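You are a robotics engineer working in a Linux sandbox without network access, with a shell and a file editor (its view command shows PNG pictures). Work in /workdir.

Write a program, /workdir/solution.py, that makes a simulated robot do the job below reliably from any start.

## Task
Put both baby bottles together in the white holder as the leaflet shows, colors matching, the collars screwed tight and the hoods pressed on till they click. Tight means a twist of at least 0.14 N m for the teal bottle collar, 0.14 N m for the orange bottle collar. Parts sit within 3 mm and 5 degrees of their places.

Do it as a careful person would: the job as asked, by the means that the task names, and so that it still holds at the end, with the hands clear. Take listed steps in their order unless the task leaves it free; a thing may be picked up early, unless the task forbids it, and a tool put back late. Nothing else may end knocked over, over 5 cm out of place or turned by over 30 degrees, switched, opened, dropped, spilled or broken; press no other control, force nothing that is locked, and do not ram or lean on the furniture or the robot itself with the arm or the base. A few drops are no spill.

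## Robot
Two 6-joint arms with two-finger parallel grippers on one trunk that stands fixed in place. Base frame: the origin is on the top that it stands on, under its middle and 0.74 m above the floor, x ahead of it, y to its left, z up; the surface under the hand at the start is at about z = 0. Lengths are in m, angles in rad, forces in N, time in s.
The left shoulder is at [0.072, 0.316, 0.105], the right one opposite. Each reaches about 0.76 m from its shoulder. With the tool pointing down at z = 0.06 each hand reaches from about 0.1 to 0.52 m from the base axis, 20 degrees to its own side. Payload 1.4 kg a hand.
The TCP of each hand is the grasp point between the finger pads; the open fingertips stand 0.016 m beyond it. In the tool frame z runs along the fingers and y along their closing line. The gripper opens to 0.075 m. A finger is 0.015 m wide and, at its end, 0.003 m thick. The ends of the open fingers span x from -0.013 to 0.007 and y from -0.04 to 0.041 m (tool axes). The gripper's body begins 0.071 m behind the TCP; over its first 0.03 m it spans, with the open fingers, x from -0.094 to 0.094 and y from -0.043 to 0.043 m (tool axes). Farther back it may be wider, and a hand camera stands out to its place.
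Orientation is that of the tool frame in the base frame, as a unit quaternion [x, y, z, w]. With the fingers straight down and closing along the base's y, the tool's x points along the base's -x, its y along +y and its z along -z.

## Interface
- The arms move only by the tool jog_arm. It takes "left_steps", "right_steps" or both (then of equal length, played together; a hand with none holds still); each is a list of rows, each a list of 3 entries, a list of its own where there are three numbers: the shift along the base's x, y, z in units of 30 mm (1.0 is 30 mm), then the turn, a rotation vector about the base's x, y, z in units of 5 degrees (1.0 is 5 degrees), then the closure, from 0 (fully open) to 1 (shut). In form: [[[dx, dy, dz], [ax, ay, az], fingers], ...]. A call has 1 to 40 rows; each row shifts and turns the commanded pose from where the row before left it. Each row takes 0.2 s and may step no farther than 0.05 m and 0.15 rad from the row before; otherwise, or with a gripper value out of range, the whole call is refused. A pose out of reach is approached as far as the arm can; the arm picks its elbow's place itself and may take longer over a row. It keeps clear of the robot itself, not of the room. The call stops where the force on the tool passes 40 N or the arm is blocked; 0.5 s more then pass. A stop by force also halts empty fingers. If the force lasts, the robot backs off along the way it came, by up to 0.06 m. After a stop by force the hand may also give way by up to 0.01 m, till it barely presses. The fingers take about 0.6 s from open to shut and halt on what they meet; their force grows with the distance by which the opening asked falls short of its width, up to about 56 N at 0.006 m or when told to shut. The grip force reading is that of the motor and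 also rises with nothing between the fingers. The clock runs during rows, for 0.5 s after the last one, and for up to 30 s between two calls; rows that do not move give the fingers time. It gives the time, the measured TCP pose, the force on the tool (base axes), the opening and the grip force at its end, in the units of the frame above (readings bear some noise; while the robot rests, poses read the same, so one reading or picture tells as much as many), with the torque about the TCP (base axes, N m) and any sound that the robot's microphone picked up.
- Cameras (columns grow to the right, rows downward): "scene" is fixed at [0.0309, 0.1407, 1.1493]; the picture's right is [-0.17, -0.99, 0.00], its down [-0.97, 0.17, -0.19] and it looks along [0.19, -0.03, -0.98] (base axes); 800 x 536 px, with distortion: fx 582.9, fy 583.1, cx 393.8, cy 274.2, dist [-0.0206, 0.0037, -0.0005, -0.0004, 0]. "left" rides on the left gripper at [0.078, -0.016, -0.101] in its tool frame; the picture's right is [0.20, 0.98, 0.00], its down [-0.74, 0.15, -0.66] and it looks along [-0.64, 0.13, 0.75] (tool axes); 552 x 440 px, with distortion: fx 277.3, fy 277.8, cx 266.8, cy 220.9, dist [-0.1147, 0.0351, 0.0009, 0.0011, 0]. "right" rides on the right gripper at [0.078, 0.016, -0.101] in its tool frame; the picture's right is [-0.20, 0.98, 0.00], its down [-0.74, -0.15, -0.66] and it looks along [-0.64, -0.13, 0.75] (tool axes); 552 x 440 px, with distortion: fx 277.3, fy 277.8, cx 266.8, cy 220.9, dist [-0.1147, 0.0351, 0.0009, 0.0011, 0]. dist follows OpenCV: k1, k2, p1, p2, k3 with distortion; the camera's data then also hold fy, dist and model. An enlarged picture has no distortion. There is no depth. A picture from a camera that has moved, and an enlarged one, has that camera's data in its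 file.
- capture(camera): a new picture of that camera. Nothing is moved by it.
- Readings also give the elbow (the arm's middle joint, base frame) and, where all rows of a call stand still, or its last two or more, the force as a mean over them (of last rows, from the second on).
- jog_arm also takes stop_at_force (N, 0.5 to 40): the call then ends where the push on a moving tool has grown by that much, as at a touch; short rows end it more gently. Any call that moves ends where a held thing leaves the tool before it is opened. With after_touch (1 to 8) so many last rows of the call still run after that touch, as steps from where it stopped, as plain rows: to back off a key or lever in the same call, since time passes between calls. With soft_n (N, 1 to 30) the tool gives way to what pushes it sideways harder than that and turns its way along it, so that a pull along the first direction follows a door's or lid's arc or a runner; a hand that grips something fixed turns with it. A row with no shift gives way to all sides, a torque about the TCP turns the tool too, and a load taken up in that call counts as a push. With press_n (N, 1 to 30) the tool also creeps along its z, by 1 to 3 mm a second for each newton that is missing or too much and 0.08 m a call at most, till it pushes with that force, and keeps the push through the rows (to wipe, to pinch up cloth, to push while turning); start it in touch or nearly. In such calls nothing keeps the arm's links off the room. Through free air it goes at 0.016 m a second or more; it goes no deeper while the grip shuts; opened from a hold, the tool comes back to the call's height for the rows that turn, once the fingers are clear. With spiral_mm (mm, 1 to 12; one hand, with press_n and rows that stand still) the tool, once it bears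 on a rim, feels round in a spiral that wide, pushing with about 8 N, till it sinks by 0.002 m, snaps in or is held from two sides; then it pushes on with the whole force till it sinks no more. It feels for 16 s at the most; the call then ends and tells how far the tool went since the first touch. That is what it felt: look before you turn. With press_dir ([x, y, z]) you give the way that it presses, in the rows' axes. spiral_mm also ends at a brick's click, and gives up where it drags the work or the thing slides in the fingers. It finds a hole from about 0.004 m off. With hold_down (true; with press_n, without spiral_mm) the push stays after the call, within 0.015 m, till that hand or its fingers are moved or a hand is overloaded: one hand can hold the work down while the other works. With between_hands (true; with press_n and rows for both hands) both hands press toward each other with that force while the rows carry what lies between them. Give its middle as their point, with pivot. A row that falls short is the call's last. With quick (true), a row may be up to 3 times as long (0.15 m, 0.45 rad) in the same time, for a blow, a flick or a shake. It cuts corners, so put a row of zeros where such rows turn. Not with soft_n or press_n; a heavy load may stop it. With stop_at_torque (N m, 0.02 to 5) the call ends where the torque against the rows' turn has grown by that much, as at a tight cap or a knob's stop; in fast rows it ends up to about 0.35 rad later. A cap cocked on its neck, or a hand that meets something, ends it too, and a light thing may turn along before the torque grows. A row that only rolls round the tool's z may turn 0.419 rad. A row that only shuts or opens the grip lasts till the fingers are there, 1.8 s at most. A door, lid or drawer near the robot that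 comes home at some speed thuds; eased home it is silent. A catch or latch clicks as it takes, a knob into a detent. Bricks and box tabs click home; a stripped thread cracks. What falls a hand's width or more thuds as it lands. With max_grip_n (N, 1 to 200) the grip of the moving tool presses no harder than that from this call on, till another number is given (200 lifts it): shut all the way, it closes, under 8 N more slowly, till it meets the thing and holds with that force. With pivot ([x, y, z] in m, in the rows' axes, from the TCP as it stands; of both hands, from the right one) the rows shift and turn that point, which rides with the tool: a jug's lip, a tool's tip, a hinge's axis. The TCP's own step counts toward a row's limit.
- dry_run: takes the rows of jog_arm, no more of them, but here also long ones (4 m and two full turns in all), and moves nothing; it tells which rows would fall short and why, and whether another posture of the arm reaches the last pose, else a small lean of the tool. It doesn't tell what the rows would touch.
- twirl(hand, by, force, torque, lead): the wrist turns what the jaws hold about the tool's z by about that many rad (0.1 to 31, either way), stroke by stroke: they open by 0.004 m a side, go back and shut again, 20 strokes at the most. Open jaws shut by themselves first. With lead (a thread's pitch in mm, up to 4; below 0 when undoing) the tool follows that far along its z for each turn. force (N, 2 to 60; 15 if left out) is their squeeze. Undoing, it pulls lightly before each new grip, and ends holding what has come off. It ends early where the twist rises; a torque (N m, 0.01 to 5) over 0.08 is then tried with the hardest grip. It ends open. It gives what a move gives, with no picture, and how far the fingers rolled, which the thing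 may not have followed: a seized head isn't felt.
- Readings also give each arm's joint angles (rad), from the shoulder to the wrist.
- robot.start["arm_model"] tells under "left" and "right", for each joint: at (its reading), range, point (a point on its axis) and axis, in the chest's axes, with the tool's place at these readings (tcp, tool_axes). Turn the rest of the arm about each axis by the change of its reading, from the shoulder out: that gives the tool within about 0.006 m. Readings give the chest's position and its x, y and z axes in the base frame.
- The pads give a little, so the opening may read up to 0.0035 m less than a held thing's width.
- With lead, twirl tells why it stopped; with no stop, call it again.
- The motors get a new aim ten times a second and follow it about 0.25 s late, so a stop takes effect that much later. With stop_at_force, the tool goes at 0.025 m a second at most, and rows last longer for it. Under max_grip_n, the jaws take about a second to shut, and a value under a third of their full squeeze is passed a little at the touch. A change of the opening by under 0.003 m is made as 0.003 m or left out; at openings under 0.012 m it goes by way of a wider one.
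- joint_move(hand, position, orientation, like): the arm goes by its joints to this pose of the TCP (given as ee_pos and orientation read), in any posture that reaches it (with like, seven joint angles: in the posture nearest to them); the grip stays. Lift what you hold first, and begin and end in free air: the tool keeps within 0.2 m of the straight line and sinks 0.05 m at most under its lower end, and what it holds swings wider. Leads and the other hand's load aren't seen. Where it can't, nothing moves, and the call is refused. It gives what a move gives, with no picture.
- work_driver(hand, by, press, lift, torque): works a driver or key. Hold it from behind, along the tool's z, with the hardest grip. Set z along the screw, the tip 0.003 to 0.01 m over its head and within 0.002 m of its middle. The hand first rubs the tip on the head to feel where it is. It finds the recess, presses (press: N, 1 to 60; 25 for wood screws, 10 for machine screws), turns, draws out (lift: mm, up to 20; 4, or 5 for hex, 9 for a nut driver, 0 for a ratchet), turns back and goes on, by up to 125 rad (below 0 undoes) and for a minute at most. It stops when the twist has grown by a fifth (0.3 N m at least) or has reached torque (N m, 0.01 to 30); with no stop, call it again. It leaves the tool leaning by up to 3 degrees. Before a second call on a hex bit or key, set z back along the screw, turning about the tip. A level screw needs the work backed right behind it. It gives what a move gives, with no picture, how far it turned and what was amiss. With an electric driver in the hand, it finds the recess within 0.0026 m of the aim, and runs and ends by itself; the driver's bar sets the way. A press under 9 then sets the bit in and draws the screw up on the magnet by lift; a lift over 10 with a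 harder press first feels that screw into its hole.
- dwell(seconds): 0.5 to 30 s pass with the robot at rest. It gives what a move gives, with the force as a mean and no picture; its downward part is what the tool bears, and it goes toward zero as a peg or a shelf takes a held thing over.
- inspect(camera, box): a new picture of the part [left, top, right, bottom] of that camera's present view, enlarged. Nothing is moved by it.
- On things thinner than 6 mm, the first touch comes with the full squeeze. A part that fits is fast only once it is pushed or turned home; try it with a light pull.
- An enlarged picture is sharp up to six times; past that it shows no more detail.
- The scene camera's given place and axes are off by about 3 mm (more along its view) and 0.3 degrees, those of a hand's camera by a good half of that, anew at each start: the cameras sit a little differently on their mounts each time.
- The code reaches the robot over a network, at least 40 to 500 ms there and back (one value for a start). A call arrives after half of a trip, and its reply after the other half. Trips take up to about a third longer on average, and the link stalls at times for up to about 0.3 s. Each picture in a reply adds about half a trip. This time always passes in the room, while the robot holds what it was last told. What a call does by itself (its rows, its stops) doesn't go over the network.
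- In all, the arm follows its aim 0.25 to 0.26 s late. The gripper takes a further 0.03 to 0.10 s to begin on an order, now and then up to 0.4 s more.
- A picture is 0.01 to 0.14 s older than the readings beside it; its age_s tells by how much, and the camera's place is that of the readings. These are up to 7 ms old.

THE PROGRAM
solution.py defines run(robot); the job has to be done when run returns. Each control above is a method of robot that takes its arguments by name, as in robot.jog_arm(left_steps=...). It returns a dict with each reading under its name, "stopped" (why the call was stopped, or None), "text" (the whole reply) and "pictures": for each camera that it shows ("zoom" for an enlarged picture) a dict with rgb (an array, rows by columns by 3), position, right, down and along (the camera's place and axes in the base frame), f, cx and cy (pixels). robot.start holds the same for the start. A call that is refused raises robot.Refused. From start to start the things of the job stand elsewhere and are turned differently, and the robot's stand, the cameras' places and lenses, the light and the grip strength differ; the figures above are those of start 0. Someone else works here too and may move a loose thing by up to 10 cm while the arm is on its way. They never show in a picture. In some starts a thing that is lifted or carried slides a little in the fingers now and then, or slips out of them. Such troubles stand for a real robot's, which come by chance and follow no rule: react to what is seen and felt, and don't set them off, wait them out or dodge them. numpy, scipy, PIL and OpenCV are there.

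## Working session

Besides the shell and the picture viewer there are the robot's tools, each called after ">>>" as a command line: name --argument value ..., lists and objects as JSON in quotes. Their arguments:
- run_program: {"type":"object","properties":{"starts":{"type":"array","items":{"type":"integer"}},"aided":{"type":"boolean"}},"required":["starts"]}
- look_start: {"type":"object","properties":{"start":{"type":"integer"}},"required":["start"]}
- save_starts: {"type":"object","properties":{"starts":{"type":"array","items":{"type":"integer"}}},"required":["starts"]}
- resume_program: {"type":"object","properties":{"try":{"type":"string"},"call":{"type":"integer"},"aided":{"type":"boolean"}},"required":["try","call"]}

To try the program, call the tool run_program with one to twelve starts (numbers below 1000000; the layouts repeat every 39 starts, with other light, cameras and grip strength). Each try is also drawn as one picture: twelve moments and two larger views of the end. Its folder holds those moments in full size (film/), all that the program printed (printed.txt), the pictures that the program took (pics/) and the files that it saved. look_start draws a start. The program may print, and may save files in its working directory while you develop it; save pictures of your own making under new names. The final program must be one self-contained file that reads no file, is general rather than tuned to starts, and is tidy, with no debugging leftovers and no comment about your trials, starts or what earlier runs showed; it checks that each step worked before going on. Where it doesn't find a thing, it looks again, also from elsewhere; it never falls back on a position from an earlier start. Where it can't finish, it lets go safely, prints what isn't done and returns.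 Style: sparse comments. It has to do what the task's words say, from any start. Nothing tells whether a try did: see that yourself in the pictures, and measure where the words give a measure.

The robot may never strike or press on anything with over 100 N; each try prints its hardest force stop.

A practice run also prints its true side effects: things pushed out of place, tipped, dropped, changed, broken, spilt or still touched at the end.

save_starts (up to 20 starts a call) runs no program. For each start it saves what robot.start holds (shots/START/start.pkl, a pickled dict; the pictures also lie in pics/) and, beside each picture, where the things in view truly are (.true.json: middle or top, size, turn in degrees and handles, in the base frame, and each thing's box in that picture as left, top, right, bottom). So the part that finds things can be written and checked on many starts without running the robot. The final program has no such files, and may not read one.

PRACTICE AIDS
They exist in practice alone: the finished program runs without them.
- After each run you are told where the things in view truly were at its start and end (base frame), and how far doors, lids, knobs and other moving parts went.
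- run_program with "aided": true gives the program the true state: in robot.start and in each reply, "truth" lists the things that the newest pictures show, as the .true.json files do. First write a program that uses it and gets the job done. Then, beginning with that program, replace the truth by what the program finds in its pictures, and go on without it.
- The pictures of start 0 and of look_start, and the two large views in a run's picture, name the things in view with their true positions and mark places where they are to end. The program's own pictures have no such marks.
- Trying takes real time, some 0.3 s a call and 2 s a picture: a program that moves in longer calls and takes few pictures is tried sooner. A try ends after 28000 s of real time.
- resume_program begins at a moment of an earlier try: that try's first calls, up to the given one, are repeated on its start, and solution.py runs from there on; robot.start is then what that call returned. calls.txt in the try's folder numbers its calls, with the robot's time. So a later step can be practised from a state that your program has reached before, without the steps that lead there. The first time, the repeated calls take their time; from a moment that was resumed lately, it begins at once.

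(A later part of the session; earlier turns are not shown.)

>>> run_program --starts '[104,105,106,107,108,109,110,111,112]' --aided true

```text
start 104: the program ran to its end; ended at 2092 s after 1074 calls; force stops 0; side effects: none; picture: runs/033_start104/film.png
truly, at the start (base frame, m): bottle holder middle [0.315, 0.16, 0.016], turned 88.0 degrees; tall baby bottle middle [0.191, 0.308, 0.07], turned 163.0 degrees; long vent tube middle [0.421, 0.667, 0.013], turned 37.0 degrees; wide teat middle [0.178, 0.58, 0.019], turned -178.0 degrees; short baby bottle middle [0.267, 0.419, 0.045], turned 122.0 degrees; short vent tube middle [0.457, 0.23, 0.013], turned 10.0 degrees; wide teat middle [0.182, 0.196, 0.019], turned -123.0 degrees; teal bottle collar middle [0.166, 0.004, 0.01], turned 1.0 degrees; teal bottle hood middle [0.144, -0.185, 0.024], turned -52.0 degrees; orange bottle collar middle [0.249, -0.07, 0.01], turned 85.0 degrees; orange bottle hood middle [0.416, -0.029, 0.024], turned -7.0 degrees; pink button rim middle [0.315, -0.34, 0.012], turned -90.0 degrees; orange button rim middle [0.385, -0.41, 0.012], turned -90.0 degrees; red button rim middle [0.315, -0.41, 0.012], turned -90.0 degrees; drying stand middle [0.41, 0.435, 0.023], turned -90.0 degrees; blue button rim middle [0.245, -0.34, 0.012], turned -90.0 degrees
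truly, at the end (base frame, m): bottle holder middle [0.315, 0.161, 0.016], turned 88.0 degrees; tall baby bottle middle [0.312, 0.111, 0.076], turned 176.0 degrees; long vent tube middle [0.312, 0.111, 0.087], turned -177.0 degrees; short baby bottle middle [0.315, 0.214, 0.051], turned 9.0 degrees; teal bottle collar middle [0.312, 0.111, 0.145], turned 165.0 degrees; teal bottle hood middle [0.312, 0.111, 0.17], turned 48.0 degrees; orange bottle collar middle [0.315, 0.214, 0.095], turned -39.0 degrees; orange bottle hood middle [0.315, 0.214, 0.12], turned 44.0 degrees; purple button rim middle [0.245, -0.41, 0.012], turned -90.0 degrees; yellow button rim middle [0.245, -0.48, 0.012], turned -90.0 degrees; teal button rim middle [0.315, -0.48, 0.012], turned -90.0 degrees; red button rim middle [0.315, -0.41, 0.012], turned -90.0 degrees; blue button rim middle [0.245, -0.34, 0.012], turned -90.0 degrees; pink button rim middle [0.315, -0.34, 0.012], turned -90.0 degrees; orange button rim middle [0.385, -0.41, 0.012], turned -90.0 degrees; green button rim middle [0.385, -0.48, 0.012], turned -90.0 degrees

start 105: the program ran to its end; ended at 1444 s after 851 calls; force stops 0; side effects: none; picture: runs/033_start105/film.png
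truly, at the start (base frame, m): bottle holder middle [0.136, 0.083, 0.016], turned -77.0 degrees; tall baby bottle middle [0.289, 0.491, 0.07], turned 75.0 degrees; long vent tube middle [0.45, 0.232, 0.016], turned 180.0 degrees; wide teat middle [0.442, 0.035, 0.019], turned -142.0 degrees; short baby bottle middle [0.335, 0.048, 0.045], turned 21.0 degrees; short vent tube middle [0.292, 0.394, 0.013], turned -11.0 degrees; wide teat middle [0.446, -0.04, 0.019], turned 170.0 degrees; teal bottle collar middle [0.41, -0.207, 0.01], turned 16.0 degrees; teal bottle hood middle [0.364, -0.096, 0.024], turned 76.0 degrees; orange bottle collar middle [0.255, -0.037, 0.01], turned -4.0 degrees; orange bottle hood middle [0.239, -0.326, 0.024], turned 101.0 degrees; drying stand middle [0.447, 0.37, 0.023], turned -91.0 degrees; pink button rim middle [0.315, -0.44, 0.012], turned -90.0 degrees; blue button rim middle [0.245, -0.44, 0.012], turned -90.0 degrees; orange button rim middle [0.385, -0.51, 0.012], turned -90.0 degrees; red button rim middle [0.315, -0.51, 0.012], turned -90.0 degrees
truly, at the end (base frame, m): bottle holder middle [0.136, 0.083, 0.016], turned -77.0 degrees; tall baby bottle middle [0.125, 0.132, 0.076], turned -149.0 degrees; long vent tube middle [0.124, 0.132, 0.087], turned -87.0 degrees; wide teat middle [0.148, 0.031, 0.118], turned 97.0 degrees; short baby bottle middle [0.149, 0.031, 0.051], turned 132.0 degrees; wide teat middle [0.125, 0.132, 0.168], turned 85.0 degrees; teal bottle collar middle [0.125, 0.132, 0.145], turned -130.0 degrees; teal bottle hood middle [0.125, 0.132, 0.17], turned 65.0 degrees; orange bottle collar middle [0.149, 0.031, 0.095], turned 137.0 degrees; orange bottle hood middle [0.149, 0.031, 0.12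], turned -98.0 degrees; blue button rim middle [0.245, -0.44, 0.012], turned -90.0 degrees; purple button rim middle [0.245, -0.51, 0.012], turned -90.0 degrees; pink button rim middle [0.315, -0.44, 0.012], turned -90.0 degrees; red button rim middle [0.315, -0.51, 0.012], turned -90.0 degrees; yellow button rim middle [0.245, -0.58, 0.012], turned -90.0 degrees; teal button rim middle [0.315, -0.58, 0.012], turned -90.0 degrees

start 106: the program ran to its end; ended at 787 s after 442 calls; force stops 0; side effects: none; picture: runs/033_start106/film.png
truly, at the start (base frame, m): bottle holder middle [0.29, 0.075, 0.016], turned -90.0 degrees; tall baby bottle middle [0.595, 0.354, 0.07], turned 23.0 degrees; long vent tube middle [0.333, 0.24, 0.017], turned 106.0 degrees; wide teat middle [0.195, 0.386, 0.019], turned -129.0 degrees; short baby bottle middle [0.101, 0.12, 0.045], turned -66.0 degrees; short vent tube middle [0.186, 0.271, 0.013], turned -140.0 degrees; wide teat middle [0.484, 0.353, 0.019], turned -166.0 degrees; teal bottle hood middle [0.429, 0.065, 0.024], turned -9.0 degrees; orange bottle collar middle [0.249, -0.328, 0.01], turned -49.0 degrees; orange bottle hood middle [0.129, -0.059, 0.024], turned -87.0 degrees; drying stand middle [0.41, 0.285, 0.023], turned -90.0 degrees; pink button rim middle [0.315, -0.49, 0.012], turned -90.0 degrees; blue button rim middle [0.245, -0.49, 0.012], turned -90.0 degrees; orange button rim middle [0.385, -0.56, 0.012], turned -90.0 degrees; leaflet middle [0.604, 0.05, 0.133], turned -90.0 degrees
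truly, at the end (base frame, m): bottle holder middle [0.29, 0.075, 0.016], turned -90.0 degrees; tall baby bottle middle [0.289, 0.128, 0.076], turned -36.0 degrees; long vent tube middle [0.29, 0.129, 0.087], turned 134.0 degrees; wide teat middle [0.195, 0.386, 0.019], turned -129.0 degrees; short vent tube middle [0.153, 0.106, 0.013], turned -118.0 degrees; wide teat middle [0.484, 0.353, 0.019], turned -166.0 degrees; teal bottle collar middle [0.239, -0.202, 0.01], turned 3.0 degrees; teal bottle hood middle [0.429, 0.065, 0.024], turned -9.0 degrees; orange bottle collar middle [0.249, -0.328, 0.01], turned -49.0 degrees; orange bottle hood middle [0.129, -0.059, 0.024], turned -87.0 degrees; blue button rim middle [0.245, -0.49, 0.012], turned -90.0 degrees; pink button rim middle [0.315, -0.49, 0.012], turned -90.0 degrees; orange button rim middle [0.385, -0.56, 0.012], turned -90.0 degrees; green button rim middle [0.385, -0.63, 0.012], turned -90.0 degrees; drying stand middle [0.41, 0.285, 0.023], turned -90.0 degrees

start 107: the program ran to its end; ended at 975 s after 586 calls; force stops 0; side effects: none; picture: runs/033_start107/film.png
truly, at the start (base frame, m): bottle holder middle [0.295, 0.0, 0.016], turned -90.0 degrees; tall baby bottle middle [0.515, 0.304, 0.07], turned 81.0 degrees; long vent tube middle [0.307, 0.231, 0.013], turned -25.0 degrees; wide teat middle [0.191, 0.272, 0.019], turned -156.0 degrees; short baby bottle middle [0.2, 0.178, 0.045], turned -98.0 degrees; short vent tube middle [0.445, 0.179, 0.017], turned -97.0 degrees; wide teat middle [0.281, -0.206, 0.019], turned 121.0 degrees; teal bottle collar middle [0.373, -0.19, 0.01], turned -124.0 degrees; teal bottle hood middle [0.43, -0.289, 0.024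], turned -23.0 degrees; orange bottle collar middle [0.165, -0.016, 0.01], turned -132.0 degrees; orange bottle hood middle [0.189, -0.346, 0.024], turned 86.0 degrees; drying stand middle [0.41, 0.235, 0.023], turned -90.0 degrees; pink button rim middle [0.315, -0.54, 0.012], turned -90.0 degrees; blue button rim middle [0.245, -0.54, 0.012], turned -90.0 degrees; orange button rim middle [0.385, -0.61, 0.012], turned -90.0 degrees; red button rim middle [0.315, -0.61, 0.012], turned -90.0 degrees
truly, at the end (base frame, m): bottle holder middle [0.295, 0.0, 0.016], turned -90.0 degrees; tall baby bottle middle [0.296, 0.05, 0.076], turned 136.0 degrees; long vent tube middle [0.295, 0.051, 0.087], turned 158.0 degrees; short baby bottle middle [0.296, -0.053, 0.051], turned 166.0 degrees; short vent tube middle [0.297, -0.053, 0.062], turned 63.0 degrees; teal bottle collar middle [0.296, 0.05, 0.145], turned -61.0 degrees; teal bottle hood middle [0.296, 0.05, 0.17], turned 97.0 degrees; orange bottle collar middle [0.296, -0.053, 0.095], turned 114.0 degrees; orange bottle hood middle [0.296, -0.053, 0.12], turned -144.0 degrees; blue button rim middle [0.245, -0.54, 0.012], turned -90.0 degrees; pink button rim middle [0.315, -0.54, 0.012], turned -90.0 degrees; purple button rim middle [0.245, -0.61, 0.012], turned -90.0 degrees; red button rim middle [0.315, -0.61, 0.012], turned -90.0 degrees; orange button rim middle [0.385, -0.61, 0.012], turned -90.0 degrees; yellow button rim middle [0.245, -0.68, 0.012], turned -90.0 degrees; teal button rim middle [0.315, -0.68, 0.012], turned -90.0 degrees

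start 108: the program ran to its end; ended at 1033 s after 426 calls; force stops 0; side effects: none; picture: runs/033_start108/film.png
truly, at the start (base frame, m): bottle holder middle [0.181, -0.004, 0.016], turned -117.0 degrees; tall baby bottle middle [0.624, 0.281, 0.07], turned -153.0 degrees; long vent tube middle [0.221, 0.433, 0.013], turned 67.0 degrees; wide teat middle [0.364, 0.001, 0.019], turned -78.0 degrees; short baby bottle middle [0.275, 0.208, 0.045], turned 125.0 degrees; short vent tube middle [0.44, 0.049, 0.013], turned 74.0 degrees; wide teat middle [0.156, 0.228, 0.019], turned -64.0 degrees; teal bottle collar middle [0.288, -0.181, 0.01], turned -122.0 degrees; teal bottle hood middle [0.43, -0.209, 0.024], turned 85.0 degrees; orange bottle collar middle [0.39, -0.094, 0.01], turned 117.0 degrees; orange bottle hood middle [0.132, -0.187, 0.024], turned 67.0 degrees; drying stand middle [0.41, 0.235, 0.023], turned -90.0 degrees; pink button rim middle [0.315, -0.54, 0.012], turned -90.0 degrees; blue button rim middle [0.245, -0.54, 0.012], turned -90.0 degrees; orange button rim middle [0.385, -0.61, 0.012], turned -90.0 degrees; red button rim middle [0.315, -0.61, 0.012], turned -90.0 degrees
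truly, at the end (base frame, m): bottle holder middle [0.181, -0.004, 0.016], turned -117.0 degrees; tall baby bottle middle [0.624, 0.281, 0.07], turned -153.0 degrees; long vent tube middle [0.221, 0.433, 0.013], turned 67.0 degrees; short baby bottle middle [0.275, 0.208, 0.045], turned 125.0 degrees; short vent tube middle [0.44, 0.049, 0.013], turned 74.0 degrees; wide teat middle [0.156, 0.228, 0.019], turned -64.0 degrees; teal bottle collar middle [0.288, -0.181, 0.01], turned -122.0 degrees; orange bottle hood middle [0.132, -0.187, 0.024], turned 67.0 degrees; blue button rim middle [0.245, -0.54, 0.012], turned -90.0 degrees; pink button rim middle [0.315, -0.54, 0.012], turned -90.0 degrees; purple button rim middle [0.245, -0.61, 0.012], turned -90.0 degrees; red button rim middle [0.315, -0.61, 0.012], turned -90.0 degrees; orange button rim middle [0.385, -0.61, 0.012], turned -90.0 degrees; teal button rim middle [0.315, -0.68, 0.012], turned -90.0 degrees; drying stand middle [0.41, 0.235, 0.023], turned -90.0 degrees; green button rim middle [0.385, -0.68, 0.012], turned -90.0 degrees

start 109: the program ran to its end; ended at 1294 s after 656 calls; force stops 0; side effects: none; picture: runs/033_start109/film.png
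truly, at the start (base frame, m): bottle holder middle [0.356, -0.147, 0.016], turned 148.0 degrees; tall baby bottle middle [0.185, -0.029, 0.07], turned -8.0 degrees; long vent tube middle [0.372, 0.148, 0.013], turned -176.0 degrees; short baby bottle middle [0.181, 0.097, 0.045], turned -37.0 degrees; short vent tube middle [0.279, 0.002, 0.013], turned 90.0 degrees; wide teat middle [0.406, 0.39, 0.012], turned -22.0 degrees; teal bottle collar middle [0.321, -0.447, 0.01], turned -27.0 degrees; teal bottle hood middle [0.178, -0.187, 0.024], turned 144.0 degrees; orange bottle collar middle [0.204, -0.358, 0.01], turned 71.0 degrees; orange bottle hood middle [0.309, -0.335, 0.024], turned -82.0 degrees; drying stand middle [0.436, 0.153, 0.023], turned -90.0 degrees; leaflet middle [0.598, -0.158, 0.133], turned -88.0 degrees; blue button rim middle [0.245, -0.64, 0.012], turned -90.0 degrees; orange button rim middle [0.385, -0.71, 0.012], turned -90.0 degrees; red button rim middle [0.315, -0.71, 0.012], turned -90.0 degrees
truly, at the end (base frame, m): bottle holder middle [0.355, -0.148, 0.016], turned 148.0 degrees; tall baby bottle middle [0.398, -0.175, 0.076], turned -160.0 degrees; long vent tube middle [0.398, -0.174, 0.087], turned -75.0 degrees; short baby bottle middle [0.312, -0.121, 0.051], turned 19.0 degrees; teal bottle collar middle [0.398, -0.175, 0.145], turned -63.0 degrees; teal bottle hood middle [0.398, -0.175, 0.17], turned -51.0 degrees; orange bottle collar middle [0.312, -0.121, 0.095], turned -54.0 degrees; orange bottle hood middle [0.312, -0.121, 0.12], turned -133.0 degrees; blue button rim middle [0.245, -0.64, 0.012], turned -90.0 degrees; pink button rim middle [0.315, -0.64, 0.012], turned -90.0 degrees; purple button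 rim middle [0.245, -0.71, 0.012], turned -90.0 degrees; red button rim middle [0.315, -0.71, 0.012], turned -90.0 degrees; orange button rim middle [0.385, -0.71, 0.012], turned -90.0 degrees

start 110: the program ran to its end; ended at 1142 s after 611 calls; force stops 0; side effects: none; picture: runs/033_start110/film.png
truly, at the start (base frame, m): bottle holder middle [0.171, 0.029, 0.016], turned -178.0 degrees; tall baby bottle middle [0.287, 0.464, 0.07], turned 136.0 degrees; long vent tube middle [0.349, -0.037, 0.013], turned -6.0 degrees; wide teat middle [0.53, 0.266, 0.019], turned 124.0 degrees; short baby bottle middle [0.324, 0.173, 0.045], turned -111.0 degrees; short vent tube middle [0.355, 0.275, 0.017], turned 140.0 degrees; wide teat middle [0.299, 0.381, 0.019], turned 155.0 degrees; teal bottle collar middle [0.401, -0.343, 0.01], turned 81.0 degrees; teal bottle hood middle [0.075, -0.131, 0.024], turned 75.0 degrees; orange bottle collar middle [0.342, -0.188, 0.01], turned 71.0 degrees; orange bottle hood middle [0.439, -0.046, 0.024], turned 34.0 degrees; drying stand middle [0.41, 0.235, 0.023], turned -90.0 degrees; pink button rim middle [0.315, -0.54, 0.012], turned -90.0 degrees; blue button rim middle [0.245, -0.54, 0.012], turned -90.0 degrees; orange button rim middle [0.385, -0.61, 0.012], turned -90.0 degrees; red button rim middle [0.315, -0.61, 0.012], turned -90.0 degrees
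truly, at the end (base frame, m): bottle holder middle [0.17, 0.029, 0.016], turned -178.0 degrees; tall baby bottle middle [0.222, 0.03, 0.076], turned -57.0 degrees; long vent tube middle [0.221, 0.029, 0.087], turned -103.0 degrees; short baby bottle middle [0.12, 0.028, 0.051], turned 69.0 degrees; short vent tube middle [0.12, 0.028, 0.062], turned -78.0 degrees; teal bottle collar middle [0.222, 0.03, 0.145], turned 26.0 degrees; teal bottle hood middle [0.222, 0.03, 0.17], turned 156.0 degrees; orange bottle collar middle [0.12, 0.028, 0.095], turned -40.0 degrees; orange bottle hood middle [0.12, 0.028, 0.12], turned 55.0 degrees; blue button rim middle [0.245, -0.54, 0.012], turned -90.0 degrees; pink button rim middle [0.315, -0.54, 0.012], turned -90.0 degrees; purple button rim middle [0.245, -0.61, 0.012], turned -90.0 degrees; red button rim middle [0.315, -0.61, 0.012], turned -90.0 degrees; orange button rim middle [0.385, -0.61, 0.012], turned -90.0 degrees; yellow button rim middle [0.245, -0.68, 0.012], turned -90.0 degrees; teal button rim middle [0.315, -0.68, 0.012], turned -90.0 degrees

start 111: the program ran to its end; ended at 1056 s after 650 calls; force stops 0; side effects: none; picture: runs/033_start111/film.png
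truly, at the start (base frame, m): bottle holder middle [0.281, -0.108, 0.016], turned -84.0 degrees; tall baby bottle middle [0.097, -0.017, 0.07], turned 148.0 degrees; long vent tube middle [0.315, 0.06, 0.017], turned 80.0 degrees; wide teat middle [0.339, 0.317, 0.019], turned -58.0 degrees; short baby bottle middle [0.132, 0.088, 0.045], turned 153.0 degrees; short vent tube middle [0.475, 0.295, 0.014], turned -177.0 degrees; wide teat middle [0.393, -0.197, 0.019], turned -100.0 degrees; teal bottle collar middle [0.149, -0.417, 0.01], turned 21.0 degrees; teal bottle hood middle [0.307, -0.374, 0.024], turned 9.0 degrees; orange bottle collar middle [0.196, -0.311, 0.01], turned 152.0 degrees; orange bottle hood middle [0.406, -0.091, 0.024], turned 36.0 degrees; drying stand middle [0.41, 0.135, 0.023], turned -90.0 degrees; leaflet middle [0.57, -0.038, 0.133], turned -87.0 degrees; pink button rim middle [0.315, -0.64, 0.012], turned -90.0 degrees; blue button rim middle [0.245, -0.64, 0.012], turned -90.0 degrees; orange button rim middle [0.385, -0.71, 0.012], turned -90.0 degrees
truly, at the end (base frame, m): bottle holder middle [0.281, -0.107, 0.016], turned -85.0 degrees; tall baby bottle middle [0.275, -0.055, 0.076], turned 111.0 degrees; long vent tube middle [0.276, -0.056, 0.087], turned 156.0 degrees; short baby bottle middle [0.285, -0.159, 0.051], turned 70.0 degrees; short vent tube middle [0.286, -0.16, 0.062], turned 93.0 degrees; teal bottle collar middle [0.275, -0.055, 0.145], turned 158.0 degrees; teal bottle hood middle [0.275, -0.055, 0.17], turned 19.0 degrees; orange bottle collar middle [0.285, -0.159, 0.095], turned -135.0 degrees; orange bottle hood middle [0.285, -0.159, 0.12], turned -4.0 degrees; blue button rim middle [0.245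, -0.64, 0.012], turned -90.0 degrees; pink button rim middle [0.315, -0.64, 0.012], turned -90.0 degrees; orange button rim middle [0.385, -0.71, 0.012], turned -90.0 degrees

start 112: the program ran to its end; ended at 1419 s after 815 calls; force stops 0; side effects: none; picture: runs/033_start112/film.png
truly, at the start (base frame, m): bottle holder middle [0.217, -0.033, 0.016], turned -116.0 degrees; tall baby bottle middle [0.319, 0.146, 0.07], turned 32.0 degrees; long vent tube middle [0.55, 0.258, 0.013], turned 134.0 degrees; wide teat middle [0.43, 0.048, 0.019], turned -13.0 degrees; short baby bottle middle [0.233, 0.204, 0.045], turned -84.0 degrees; short vent tube middle [0.331, 0.358, 0.013], turned -90.0 degrees; wide teat middle [0.082, 0.1, 0.019], turned -99.0 degrees; teal bottle collar middle [0.069, -0.107, 0.01], turned -133.0 degrees; teal bottle hood middle [0.306, -0.232, 0.024], turned 33.0 degrees; orange bottle collar middle [0.28, -0.372, 0.01], turned -30.0 degrees; orange bottle hood middle [0.404, -0.025, 0.024], turned 6.0 degrees; drying stand middle [0.41, 0.235, 0.023], turned -90.0 degrees; pink button rim middle [0.315, -0.54, 0.012], turned -90.0 degrees; blue button rim middle [0.245, -0.54, 0.012], turned -90.0 degrees; leaflet middle [0.59, -0.031, 0.133], turned -91.0 degrees; orange button rim middle [0.385, -0.61, 0.012], turned -90.0 degrees
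truly, at the end (base frame, m): bottle holder middle [0.217, -0.032, 0.016], turned -116.0 degrees; tall baby bottle middle [0.239, 0.013, 0.076], turned -103.0 degrees; long vent tube middle [0.238, 0.014, 0.087], turned -18.0 degrees; short baby bottle middle [0.194, -0.08, 0.051], turned 10.0 degrees; short vent tube middle [0.195, -0.08, 0.062], turned -17.0 degrees; teal bottle collar middle [0.239, 0.013, 0.145], turned 55.0 degrees; teal bottle hood middle [0.239, 0.013, 0.17], turned 22.0 degrees; orange bottle collar middle [0.194, -0.08, 0.095], turned 170.0 degrees; orange bottle hood middle [0.194, -0.08, 0.12], turned -53.0 degrees; blue button rim middle [0.245, -0.54, 0.012], turned -90.0 degrees; purple button rim middle [0.245, -0.61, 0.012], turned -90.0 degrees; red button rim middle [0.315, -0.61, 0.012], turned -90.0 degrees; orange button rim middle [0.385, -0.61, 0.012], turned -90.0 degrees; yellow button rim middle [0.245, -0.68, 0.012], turned -90.0 degrees; teal button rim middle [0.315, -0.68, 0.012], turned -90.0 degrees; green button rim middle [0.385, -0.68, 0.012], turned -90.0 degrees
```

```bash
cd /workdir && ls && ./sm 033 220 | head -150
```

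```text
__pycache__
dev
mk
pics
pr
res
runs
shots
simall
sm
solution.py
src
src_old1
src_old2
start0
tiles
tpall
tr
v
vw
== 104:  208 458 the tall bottle is not where it was; 357 808 no way to get the tall bottle to its place; 483 1094 the tall bottle is not where it was; 536 1197 a part has been moved; 719 1463 the teat slipped out; 754 1510 the teat slipped out;1074 2092 Both bottles are together.;1074 2092 end 319 MB;
== 105:  108 193 the tall bottle is not where it was; 146 256 the tall bottle is not where it was; 182 316 the tall bottle is not where it was; 648 1103 the teal collar does not go down; 851 1444 Both bottles are together.; 851 1444 end 325 MB;
== 106:  80 183 the holder is not to be seen; 369 644 the arm does not get there; 379 663 the arm does not get there; 389 683 the arm does not get there; 399 702 the arm does not get there; 409 721 the arm does not get there; 419 740 the arm does not get there; 429 759 the arm does not get there; 439 778 the arm does not get there; 442 787 Not done: the short vent is not on the orange side; the teat is not on the orange side; the orange collar is not on the orange side; the orange hood is not on the orange side; the teat is not on the teal si; 442 787 end 317 MB;
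== 107:  586 975 Both bottles are together.; 586 975 end 309 MB;
== 108:  70 162 the right camera does not find the holder; 115 274 the right camera does not find the holder; 154 365 the right camera does not find the holder; 199 478 the right camera does not find the holder; 246 589 the right camera does not find the holder; 289 695 the right camera does not find the holder; 333 808 the right camera does not find the holder; 375 912 the right camera does not find the holder; 422 1029 the right camera does not find the holder; 426 1033 Not done: the short bottle is not on the orange side; the short vent is not on the orange side; the teat is not on the orange side; the orange collar is not on the orange side; the orange hood is not on the; 426 1033 end 306 MB;
== 109:  521 1068 the teal hood is not where it was; 555 1126 the teal hood slipped out; 656 1294 Both bottles are together.; 656 1294 end 316 MB;
== 110:  611 1142 Both bottles are together.; 611 1142 end 316 MB;
== 111:  236 381 the teat slipped out; 271 424 the teat slipped out; 650 1056 Both bottles are together.; 650 1056 end 316 MB;
== 112:  362 680 the teat slipped out; 398 728 the teat slipped out; 423 764 the teat is not where it was; 583 1038 no way to get the orange collar to its place; 815 1419 Both bottles are together.; 815 1419 end 316 MB;
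```

```bash
cd /workdir; wc -l src/*.py
```

```text
   232 src/arm.py
    83 src/cal.py
   179 src/find.py
   351 src/job.py
    99 src/kin.py
   172 src/parts.py
   151 src/plan.py
   292 src/rig.py
   251 src/scout.py
   277 src/vis.py
  2087 total
```

```bash
cd /workdir && cat src/rig.py src/cal.py
```

```text
class Trouble(Exception):
    """A step did not work out."""


def blend(A, B, t):
    t = np.asarray(t, float)[:, None]
    return pose(rot(t * rotvec(B[:3, :3] @ A[:3, :3].T)) @ A[:3, :3], A[:3, 3] + t * (B[:3, 3] - A[:3, 3]))


def steps(poses):
    return np.diff(poses[:, :3, 3], axis=0), rotvec(poses[1:, :3, :3] @ np.swapaxes(poses[:-1, :3, :3], 1, 2))


class Rig:
    """The robot with what is known of the room: moves in true coordinates, and looks."""

    def __init__(self, robot):
        self.robot, self.now, self.rng = robot, robot.start, np.random.default_rng(0)
        self.arms = {side: Arm(side) for side in ('left', 'right')}
        self.lens = {name: View(robot.start['pictures'][name]) for name in ('left', 'right', 'scene')}
        mounts = {side: inv(self.reading(arm)) @ self.lens[side].T for side, arm in self.arms.items()}
        self.cal = Calibration(self.arms, dict(mounts, scene=self.lens['scene'].T))
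        self.stacks = [Stack('orange', ORANGE, 'short', Holder.HOLE, 90), Stack('teal', TEAL, 'tall', -Holder.HOLE, 140)]
        self.parts = [part for stack in self.stacks for part in stack.parts]
        self.others, self.heard, self.holder_found, self.moving = [], '', False, True

    def call(self, control, **arguments):
        reply = getattr(self.robot, control)(**arguments)
        self.now, self.heard = {**self.now, **reply}, self.heard + str(reply.get('heard', ''))
        for side, arm in self.arms.items():
            arm.opening = self.now[side + '_opening']
        return reply

    def reading(self, arm):
        return pose(Rot.from_quat(self.now[arm.side + '_orientation']).as_matrix(), self.now[arm.side + '_ee_pos'])

    def joints(self, arm, T=None):
        T = self.reading(arm) if T is None else T
        return arm.kin.ik(T[:3, :3], T[:3, 3])[0]

    def tool(self, arm):
        return arm.true(self.joints(arm))

    def partner(self, arm):
        return self.arms['left' if arm.side == 'right' else 'right']

    def where(self, part):
        return part.T if part.hand is None else self.tool(part.hand) @ part.T

    def held(self, arm):
        return next((part for part in self.parts if part.hand is arm), None)

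    def missing(self):
        return [part for part in self.parts if part.T is None]

    def loose_parts(self):
        return [part for part in self.parts if part.T is not None and part.hand is None and not part.seated]

    def arm_for(self, spot):
        return self.arms['left' if spot[1] > 0 else 'right']

    def holder_block(self):
        return Block(lifted(self.cal.holder(), 0.016), [0.102, 0.05, 0.016])

    def blocks(self, skip=()):
        out = self.others + [self.holder_block()] * self.holder_found
        return out + [b for p in self.parts if p.T is not None and p.hand is None and p not in skip for b in p.blocks()]

    def load(self, arm):
        if part := self.held(arm):
            return np.c_[carry(part.T, part.balls()[:, :3]), part.balls()[:, 3]]

    def room(self, arm, floor=0.0):
        """Clearance of the arm's postures; parts that have not been found may stand anywhere."""
        other, floor = self.partner(arm), max([floor] + [part.shape.height for part in self.missing()])
        blocks, load, balls = self.blocks(), self.load(arm), other.balls(self.joints(other), load=self.load(other))
        return lambda Q: clearance(arm, Q, blocks, balls, None, load, floor=floor)

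    def jog(self, arm, shifts, turns, **options):
        rows = [[(s / 0.03).tolist(), (np.degrees(t) / 5).tolist(), arm.closure] for s, t in zip(shifts, turns)]
        for i in range(0, len(rows), 40):
            self.moving = True
            if stopped := self.call('jog_arm', **{arm.side + '_steps': rows[i:i + 40]}, **options)['stopped']:
                if 'left the tool' in stopped and self.held(arm):
                    self.dropped(self.held(arm))
                return stopped

    def dropped(self, part):
        part.lose(self.where(part))
        raise Trouble(f'the {part.name} slipped out')

    def follow(self, arm, Q, speed=1.0, **options):
        """Run through finely spaced joint readings, easing in and out; gives the reason of a stop."""
        shifts, turns = steps(arm.kin.fk(Q))
        size = np.maximum(np.linalg.norm(shifts, axis=1) / 0.04, np.linalg.norm(turns, axis=1) / 0.12) / speed
        along = np.r_[0, np.cumsum(size + 1e-9)]
        n = int(along[-1]) + 1 + 2 * (along[-1] > 1)
        pace = np.r_[0, np.cumsum(np.minimum(np.minimum(np.arange(n), np.arange(n)[::-1]) + 1, 3))]
        Q = np.stack([np.interp(pace / pace[-1] * along[-1], along, q) for q in Q.T], 1)
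        shifts, turns = steps(arm.kin.fk(Q))
        if max(np.linalg.norm(shifts, axis=1).max() / 0.049, np.linalg.norm(turns, axis=1).max() / 0.148) > 1:
            return self.follow(arm, Q, speed * 0.85, **options)
        return self.jog(arm, shifts, turns, **options)

    def glide(self, arm, poses, speed=0.4, **options):
        """Take the tool from where it is through true poses."""
        Q, margin = arm.solve(poses)
        if margin.min() < -0.15 or np.abs(np.diff(Q, axis=0)).max(initial=0) > 0.6:
            raise Trouble('the way is out of reach')
        return self.follow(arm, np.vstack([self.joints(arm), Q[1:]]), speed, **options)

    def line(self, arm, T, speed=0.4, **options):
        return self.glide(arm, blend(self.tool(arm), T, np.linspace(0, 1, 16)), speed, **options)

    def settle(self, arm, T, within=0.0006):
        for _ in range(3):
            far, turned = gap(self.tool(arm), T)
            if far < within and turned < 0.01:
                return
            self.line(arm, T)

    def lower(self, arm, T):
        """Go down to T by short moves; false, with the push taken back, where something holds the tool up."""
        start = self.tool(arm)
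        aims = blend(start, T, np.linspace(0, 1, int(gap(start, T)[0] / 0.008) + 2))
        lag = 0.0
        for aim in aims[1:]:
            self.line(arm, lifted(aim, lag), 0.2)
            lag = self.tool(arm)[2, 3] - aim[2, 3]
            if lag > 0.005:
                self.line(arm, lifted(self.tool(arm), lag))
                return False
        return True

    def withdraw(self, arm, need):
        """Go straight up if the hand or its load has less room than that."""
        Q, free = arm.solve(lifted(self.tool(arm), np.arange(0, 0.17, 0.01)))
        Q = Q[:max(np.argmin(np.r_[free, -1] > -0.05), 1)]
        clear = self.room(arm)(Q)
        if clear[0] < min(need, clear.max()):
            self.follow(arm, Q[:np.argmax(np.minimum(clear, need + 0.006)) + 1], 0.4)

    def travel(self, arm, goal, margin=0.025, speed=1.0, floor=0.0):
        need = -0.003
        for _ in range(3):
            if np.abs(self.joints(arm) - goal).max() < 0.01:
                return
            self.withdraw(arm, need)
            path = find_route(arm, self.joints(arm), goal, self.room(arm, floor), self.rng, margin)
            if path is None:
                need, margin = 0.015, 0.7 * margin
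                continue
            Q = np.vstack([between(a, b, 0.01) for a, b in zip(path, path[1:])])
            if stopped := self.follow(arm, Q, speed):
                raise Trouble(f'stopped on the way ({stopped})')
            if np.linalg.norm((self.joints(arm) - goal) * LEVER) < 0.015:
                return
        raise Trouble('the arm does not get there')

    def fingers(self, arm, opening, force=200):
        arm.closure = float(np.clip(1 - opening / 0.075, 0, 1))
        self.jog(arm, np.zeros((1, 3)), np.zeros((1, 3)), max_grip_n=force)
        for _ in range(5 if force < 12 else 0):
            before = arm.opening
            self.call('dwell', seconds=0.7)
            if before - arm.opening < 0.0004:
                break

    def frame(self, camera, points, margin):
        """The part of the camera's picture that shows the points."""
        arm, lens = self.arms.get(camera), self.lens[camera]
        C = carry(inv(self.cal.camera(camera, arm and self.joints(arm))), points)
        C = C[C[:, 2] > 0.03]
        if len(C):
            uv, pad = lens.distort(lens.pixel(C)), margin * lens.f / C[:, 2:]
            lo, hi = np.maximum((uv - pad).min(0), 0), np.minimum((uv + pad).max(0), [lens.w, lens.h])
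            return [*map(int, lo), *map(int, hi)] if (hi - lo).min() > 20 else None

    def picture(self, camera, box=None):
        """A picture, or its enlarged part, with the camera's calibrated pose."""
        if self.moving:
            self.call('dwell', seconds=0.6)
            self.moving = False
        arm = self.arms.get(camera)
        if box:
            view = View(self.call('inspect', camera=camera, box=box)['pictures']['zoom'])
        else:
            view = View(self.call('capture', camera=camera)['pictures'][camera])
        view.name, view.q = camera, arm and self.joints(arm, view.T @ inv(self.cal.mounts[camera]))
        view.T = self.cal.camera(camera, view.q)
        return view

    def body(self, camera, q=None, pad=0.0):
        """Balls that cover what the camera may see of the robot."""
        balls = [TRUNK]
        for side, arm in self.arms.items():
            cover = np.c_[arm.balls(q if side == camera and q is not None else self.joints(arm))]
            balls.append(cover[:-len(STALK)] + [0, 0, 0, pad / 5] if side == camera else cover + [0, 0, 0, pad])
        return np.vstack(balls)

    def hidden(self, camera, eye, target=None, q=None):
        """A test for points that the robot or other things hide from the eye."""
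        balls = self.body(camera, q)
        C, r = balls[:, :3] - eye, balls[:, 3]
        solids = [(p.shape, inv(self.where(p))) for p in self.parts if p.T is not None and not (target and p in target.members)]
        if self.holder_found and target is not None:
            solids.append((Holder(), inv(self.cal.holder())))

        def test(P):
            d = P - eye
            t = np.clip(d @ C.T / np.sum(d * d, 1)[:, None], 0, 1)
            out = (np.linalg.norm(t[..., None] * d[:, None] - C, axis=-1) < r).any(1)
            for shape, back in solids:
                out |= shape.hides(carry(back, eye), carry(back, P), 0.985, 0.0005)
            return out
        return test

    def fit(self, view, shape, T, cov, target=None):
        return Fit(view, shape, T, cov, self.hidden(view.name, view.T[:3, 3], target), self.rng)

    def see_holder(self, view):
        """Refine the calibration; false if the holder is not there, None if too little of its place is in view."""
        fit = self.fit(view, Holder(), *self.cal.prior(view.name, view.q))
        good = fit.quality > 0.6 + max(0.3 - fit.seen, 0) and fit.seen > 0.1 and self.cal.update(view.name, view.q, fit.T, fit.info)
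        view.T = self.cal.camera(view.name, view.q)
        return bool(good) if good or fit.seen > 0.3 else None

    def see(self, view, body, wide, least=0.45):
        """Refine the pose of a part or stack, which may have moved within the wide covariance; tells as see_holder does."""
        if body.hand is None:
            frame, doubt, (depth, lean) = np.eye(4), 2 * self.cal.doubt(view.name, view.q), (0.001, 0.7)
        else:
            frame, doubt, (depth, lean) = body.hand.true(view.q), spread(0.5, 0.5, 0.5, 0.15, 0.15, 0.15), body.vague
        T = inv(view.T) @ frame @ body.T
        near, wide = body.cov + seen_from(T, doubt), body.cov + wide + seen_from(T, doubt)
        fit = self.fit(view, body.looks(), T, near, body)
        if fit.quality < 0.9:
            other = self.fit(view, body.looks(), T, wide, body)
            if other.quality > max(fit.quality + 0.05, 0.35 + 0.015 * other.surprise) and other.seen > 0.7 * fit.seen:
                fit = other
        if fit.quality < least or fit.seen < 0.2:
            return False if fit.seen > 0.3 else None
        ray, noise = unit(inv(T)[:3, 3] - body.level * UP), spread(0.4, 0.4, 0.4, lean, lean, lean)
        noise[:3, :3] += np.outer(ray, ray) * depth ** 2
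        stayed, moved = (fit.tempered(prior, seen_from(standing(-body.level * UP), noise)) for prior in (near, wide))
        _, T, body.cov = moved if moved[0] > stayed[0] + 1.5 else stayed
        body.T = T = inv(frame) @ view.T @ T
        if body.hand is None:
            body.rest(T)
            body.cov = seen_from(inv(T) @ body.T, body.cov)
        return True

    def close_up(self, camera, bodies, margin=0.012):
        return self.picture(camera, self.frame(camera, np.vstack([carry(self.where(b), b.outline()) for b in bodies]), margin))

    def look_at_holder(self, camera, margin=0.012):
        return self.see_holder(self.picture(camera, self.frame(camera, self.holder_corners(), margin)))

    def holder_corners(self):
        return carry(self.cal.holder(), [[x, y, Holder.TOP] for x in (-0.1, 0.1) for y in (-0.05, 0.05)])

    def glances(self, arm, middle, near, far):
        """Random postures from which the hand's camera looks down on a point: how far off its centre, joints, camera's place."""
        Q = self.rng.uniform([-1.8, -1.2, 0.6, -0.3, 0.5, -1.95], [1.8, 1.5, 2.6, 1.45, 2.64, 1.95], (20000, 6))
        Q[:, 0] += arm.kin.s * np.arctan2(*(middle - arm.kin.base)[1::-1])
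        tools = arm.true(Q)
        eyes = tools @ self.cal.mounts[arm.side]
        rays = middle - eyes[:, :3, 3]
        (u, v, w), length = np.einsum('nij,ni->jn', eyes[:, :3, :3], unit(rays)), np.linalg.norm(rays, axis=1)
        good = (abs(u) < 0.65 * w) & (abs(v + 0.1 * w) < 0.45 * w) & (length > near) & (length < far) & (rays[:, 2] < -0.5 * length)
        return np.c_[np.hypot(u, 1.5 * (v + 0.27)), Q, eyes[:, :3, 3]][good & (arm.freedom(Q) > 0.08) & (tools[:, 2, 2] < -0.2)]

    def viewpoints(self, arm, points, near, far, target=None, floor=0.0):
        """Free postures from which the hand's camera sees the points, and the camera's places."""
        found = np.vstack([self.glances(arm, points.mean(0), near, far) for _ in range(5)])
        _, Q, eyes = np.split(found[np.argsort(found[:, 0])][:800], [1, 7], 1)
        clear = np.flatnonzero(self.room(arm, floor)(Q) > 0.025)[:80] if len(Q) else []
        clear = [i for i in clear if self.hidden(arm.side, eyes[i], target, Q[i])(points).mean() < 0.3]
        return Q[clear], eyes[clear]

    def calibrate(self, arm, views=6):
        """Look at the holder from well spread postures, above all parts, to learn the arm's true geometry."""
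        points, floor = carry(self.cal.holder(), Holder().edges(UP)[::6, :3]), max(p.shape.height for p in self.parts)
        Q, used, good = self.viewpoints(arm, points, 0.22, 0.45, floor=floor)[0], [], 0
        while len(Q) > len(used) and good < views and len(used) < good + 4:
            novelty = np.min([np.linalg.norm((Q - q) * [1, 1, 1, 1, 1, 0.5], axis=1) for q in used or [self.joints(arm)]], 0)
            used.append(Q[np.argmax(novelty if used else -novelty)])
            self.travel(arm, used[-1], 0.03, floor=floor)
            good += self.look_at_holder(arm.side, 0.012 if good else 0.045)
        return good >= 3


def spread(*sigmas):
    """Covariance of a twist from three lengths in mm and three angles in degrees."""
    return np.diag((np.array(sigmas) * np.repeat([1e-3, np.pi / 180], 3)) ** 2)


def loose(T, mm=3.0, height=1.0, turn=3.0, lean=0.5, round=True):
    """Covariance of a thing at T that rests on something: unsure mainly along the table."""
    A = np.kron(np.eye(2), T[:3, :3].T)
    cov = A @ spread(mm, mm, height, lean, lean, turn) @ A.T
    if round:
        cov[5], cov[:, 5] = 0, 0
    return cov


def seen_from(T, cov):
    """A covariance in the frame in which T is given, in the frame of T."""
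    A = adjoint(inv(T))
    return A @ cov @ A.T


class Calibration:
    """Kalman filter over the errors of both arms and all cameras, with the holder as the target."""
    SLOT = {'left': slice(0, 22), 'right': slice(22, 44), 'scene': slice(44, 50)}
    NOISE = spread(0.35, 0.35, 0.35, 0.1, 0.1, 0.1)

    def __init__(self, arms, mounts):
        self.arms, self.mounts = arms, mounts
        hand = np.r_[Arm.SIGMA ** 2, np.diag(spread(1.7, 1.7, 2.5, 0.2, 0.2, 0.2))]
        self.x = np.r_[Arm.MEAN, np.zeros(6), Arm.MEAN, np.zeros(15)]
        self.P = np.diag(np.r_[hand, hand, np.diag(spread(3, 3, 6, 0.3, 0.3, 0.3)), np.zeros(3)])

    def camera(self, name, q, x=None):
        e = (self.x if x is None else x)[self.SLOT[name]]
        mount = self.mounts[name] @ twist(e[-6:])
        return mount if name == 'scene' else self.arms[name].true(q, e[:16]) @ mount

    def holder(self, x=None):
        x = self.x if x is None else x
        return pose(rot([0, 0, x[52]]), [x[50], x[51], 0])

    def loosen(self, mm, T=None):
        """The holder may have shifted by so much, from T if that is given."""
        self.P[50:, 50:] += np.diag(np.array([1e-3, 1e-3, 5e-3]) * mm) ** 2
        if T is not None:
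            self.x[50:] = T[0, 3], T[1, 3], np.arctan2(T[1, 0], T[0, 0])

    def expect(self, name, q, x=None):
        """The holder in the camera frame and how it changes with the state."""
        x = self.x if x is None else x
        view = lambda x: inv(self.camera(name, q, x)) @ self.holder(x)
        T, J = view(x), np.zeros((6, len(x)))
        for i in np.r_[self.SLOT[name], 50:53]:
            J[:, i] = untwist(inv(T) @ view(x + 1e-5 * np.eye(len(x))[i])) / 1e-5
        return T, J

    def prior(self, name, q):
        T, J = self.expect(name, q)
        return T, J @ self.P @ J.T + seen_from(T, self.NOISE)

    def doubt(self, name, q):
        """Covariance of the camera's pose, in its own frame."""
        T, J = self.expect(name, q)
        return seen_from(inv(T), J[:, :50] @ self.P[:50, :50] @ J[:, :50].T) + self.NOISE

    def update(self, name, q, T, info):
        """Take in a sighting of the holder, unless it contradicts the others."""
        noise = 2 * np.linalg.inv(info + np.eye(6)) + seen_from(T, self.NOISE)
        x = self.x
        for _ in range(3):
            guess, J = self.expect(name, q, x)
            miss = untwist(inv(guess) @ T) + J @ (x - self.x)
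            S = J @ self.P @ J.T + noise
            gain = self.P @ J.T @ np.linalg.inv(S)
            x = self.x + gain @ miss
        self.surprise = miss @ np.linalg.solve(S, miss)
        if self.surprise > 45:
            return False
        self.x, self.P = x, self.P - gain @ S @ gain.T
        for side, arm in self.arms.items():
            arm.error = self.x[self.SLOT[side]][:16]
        return True
```

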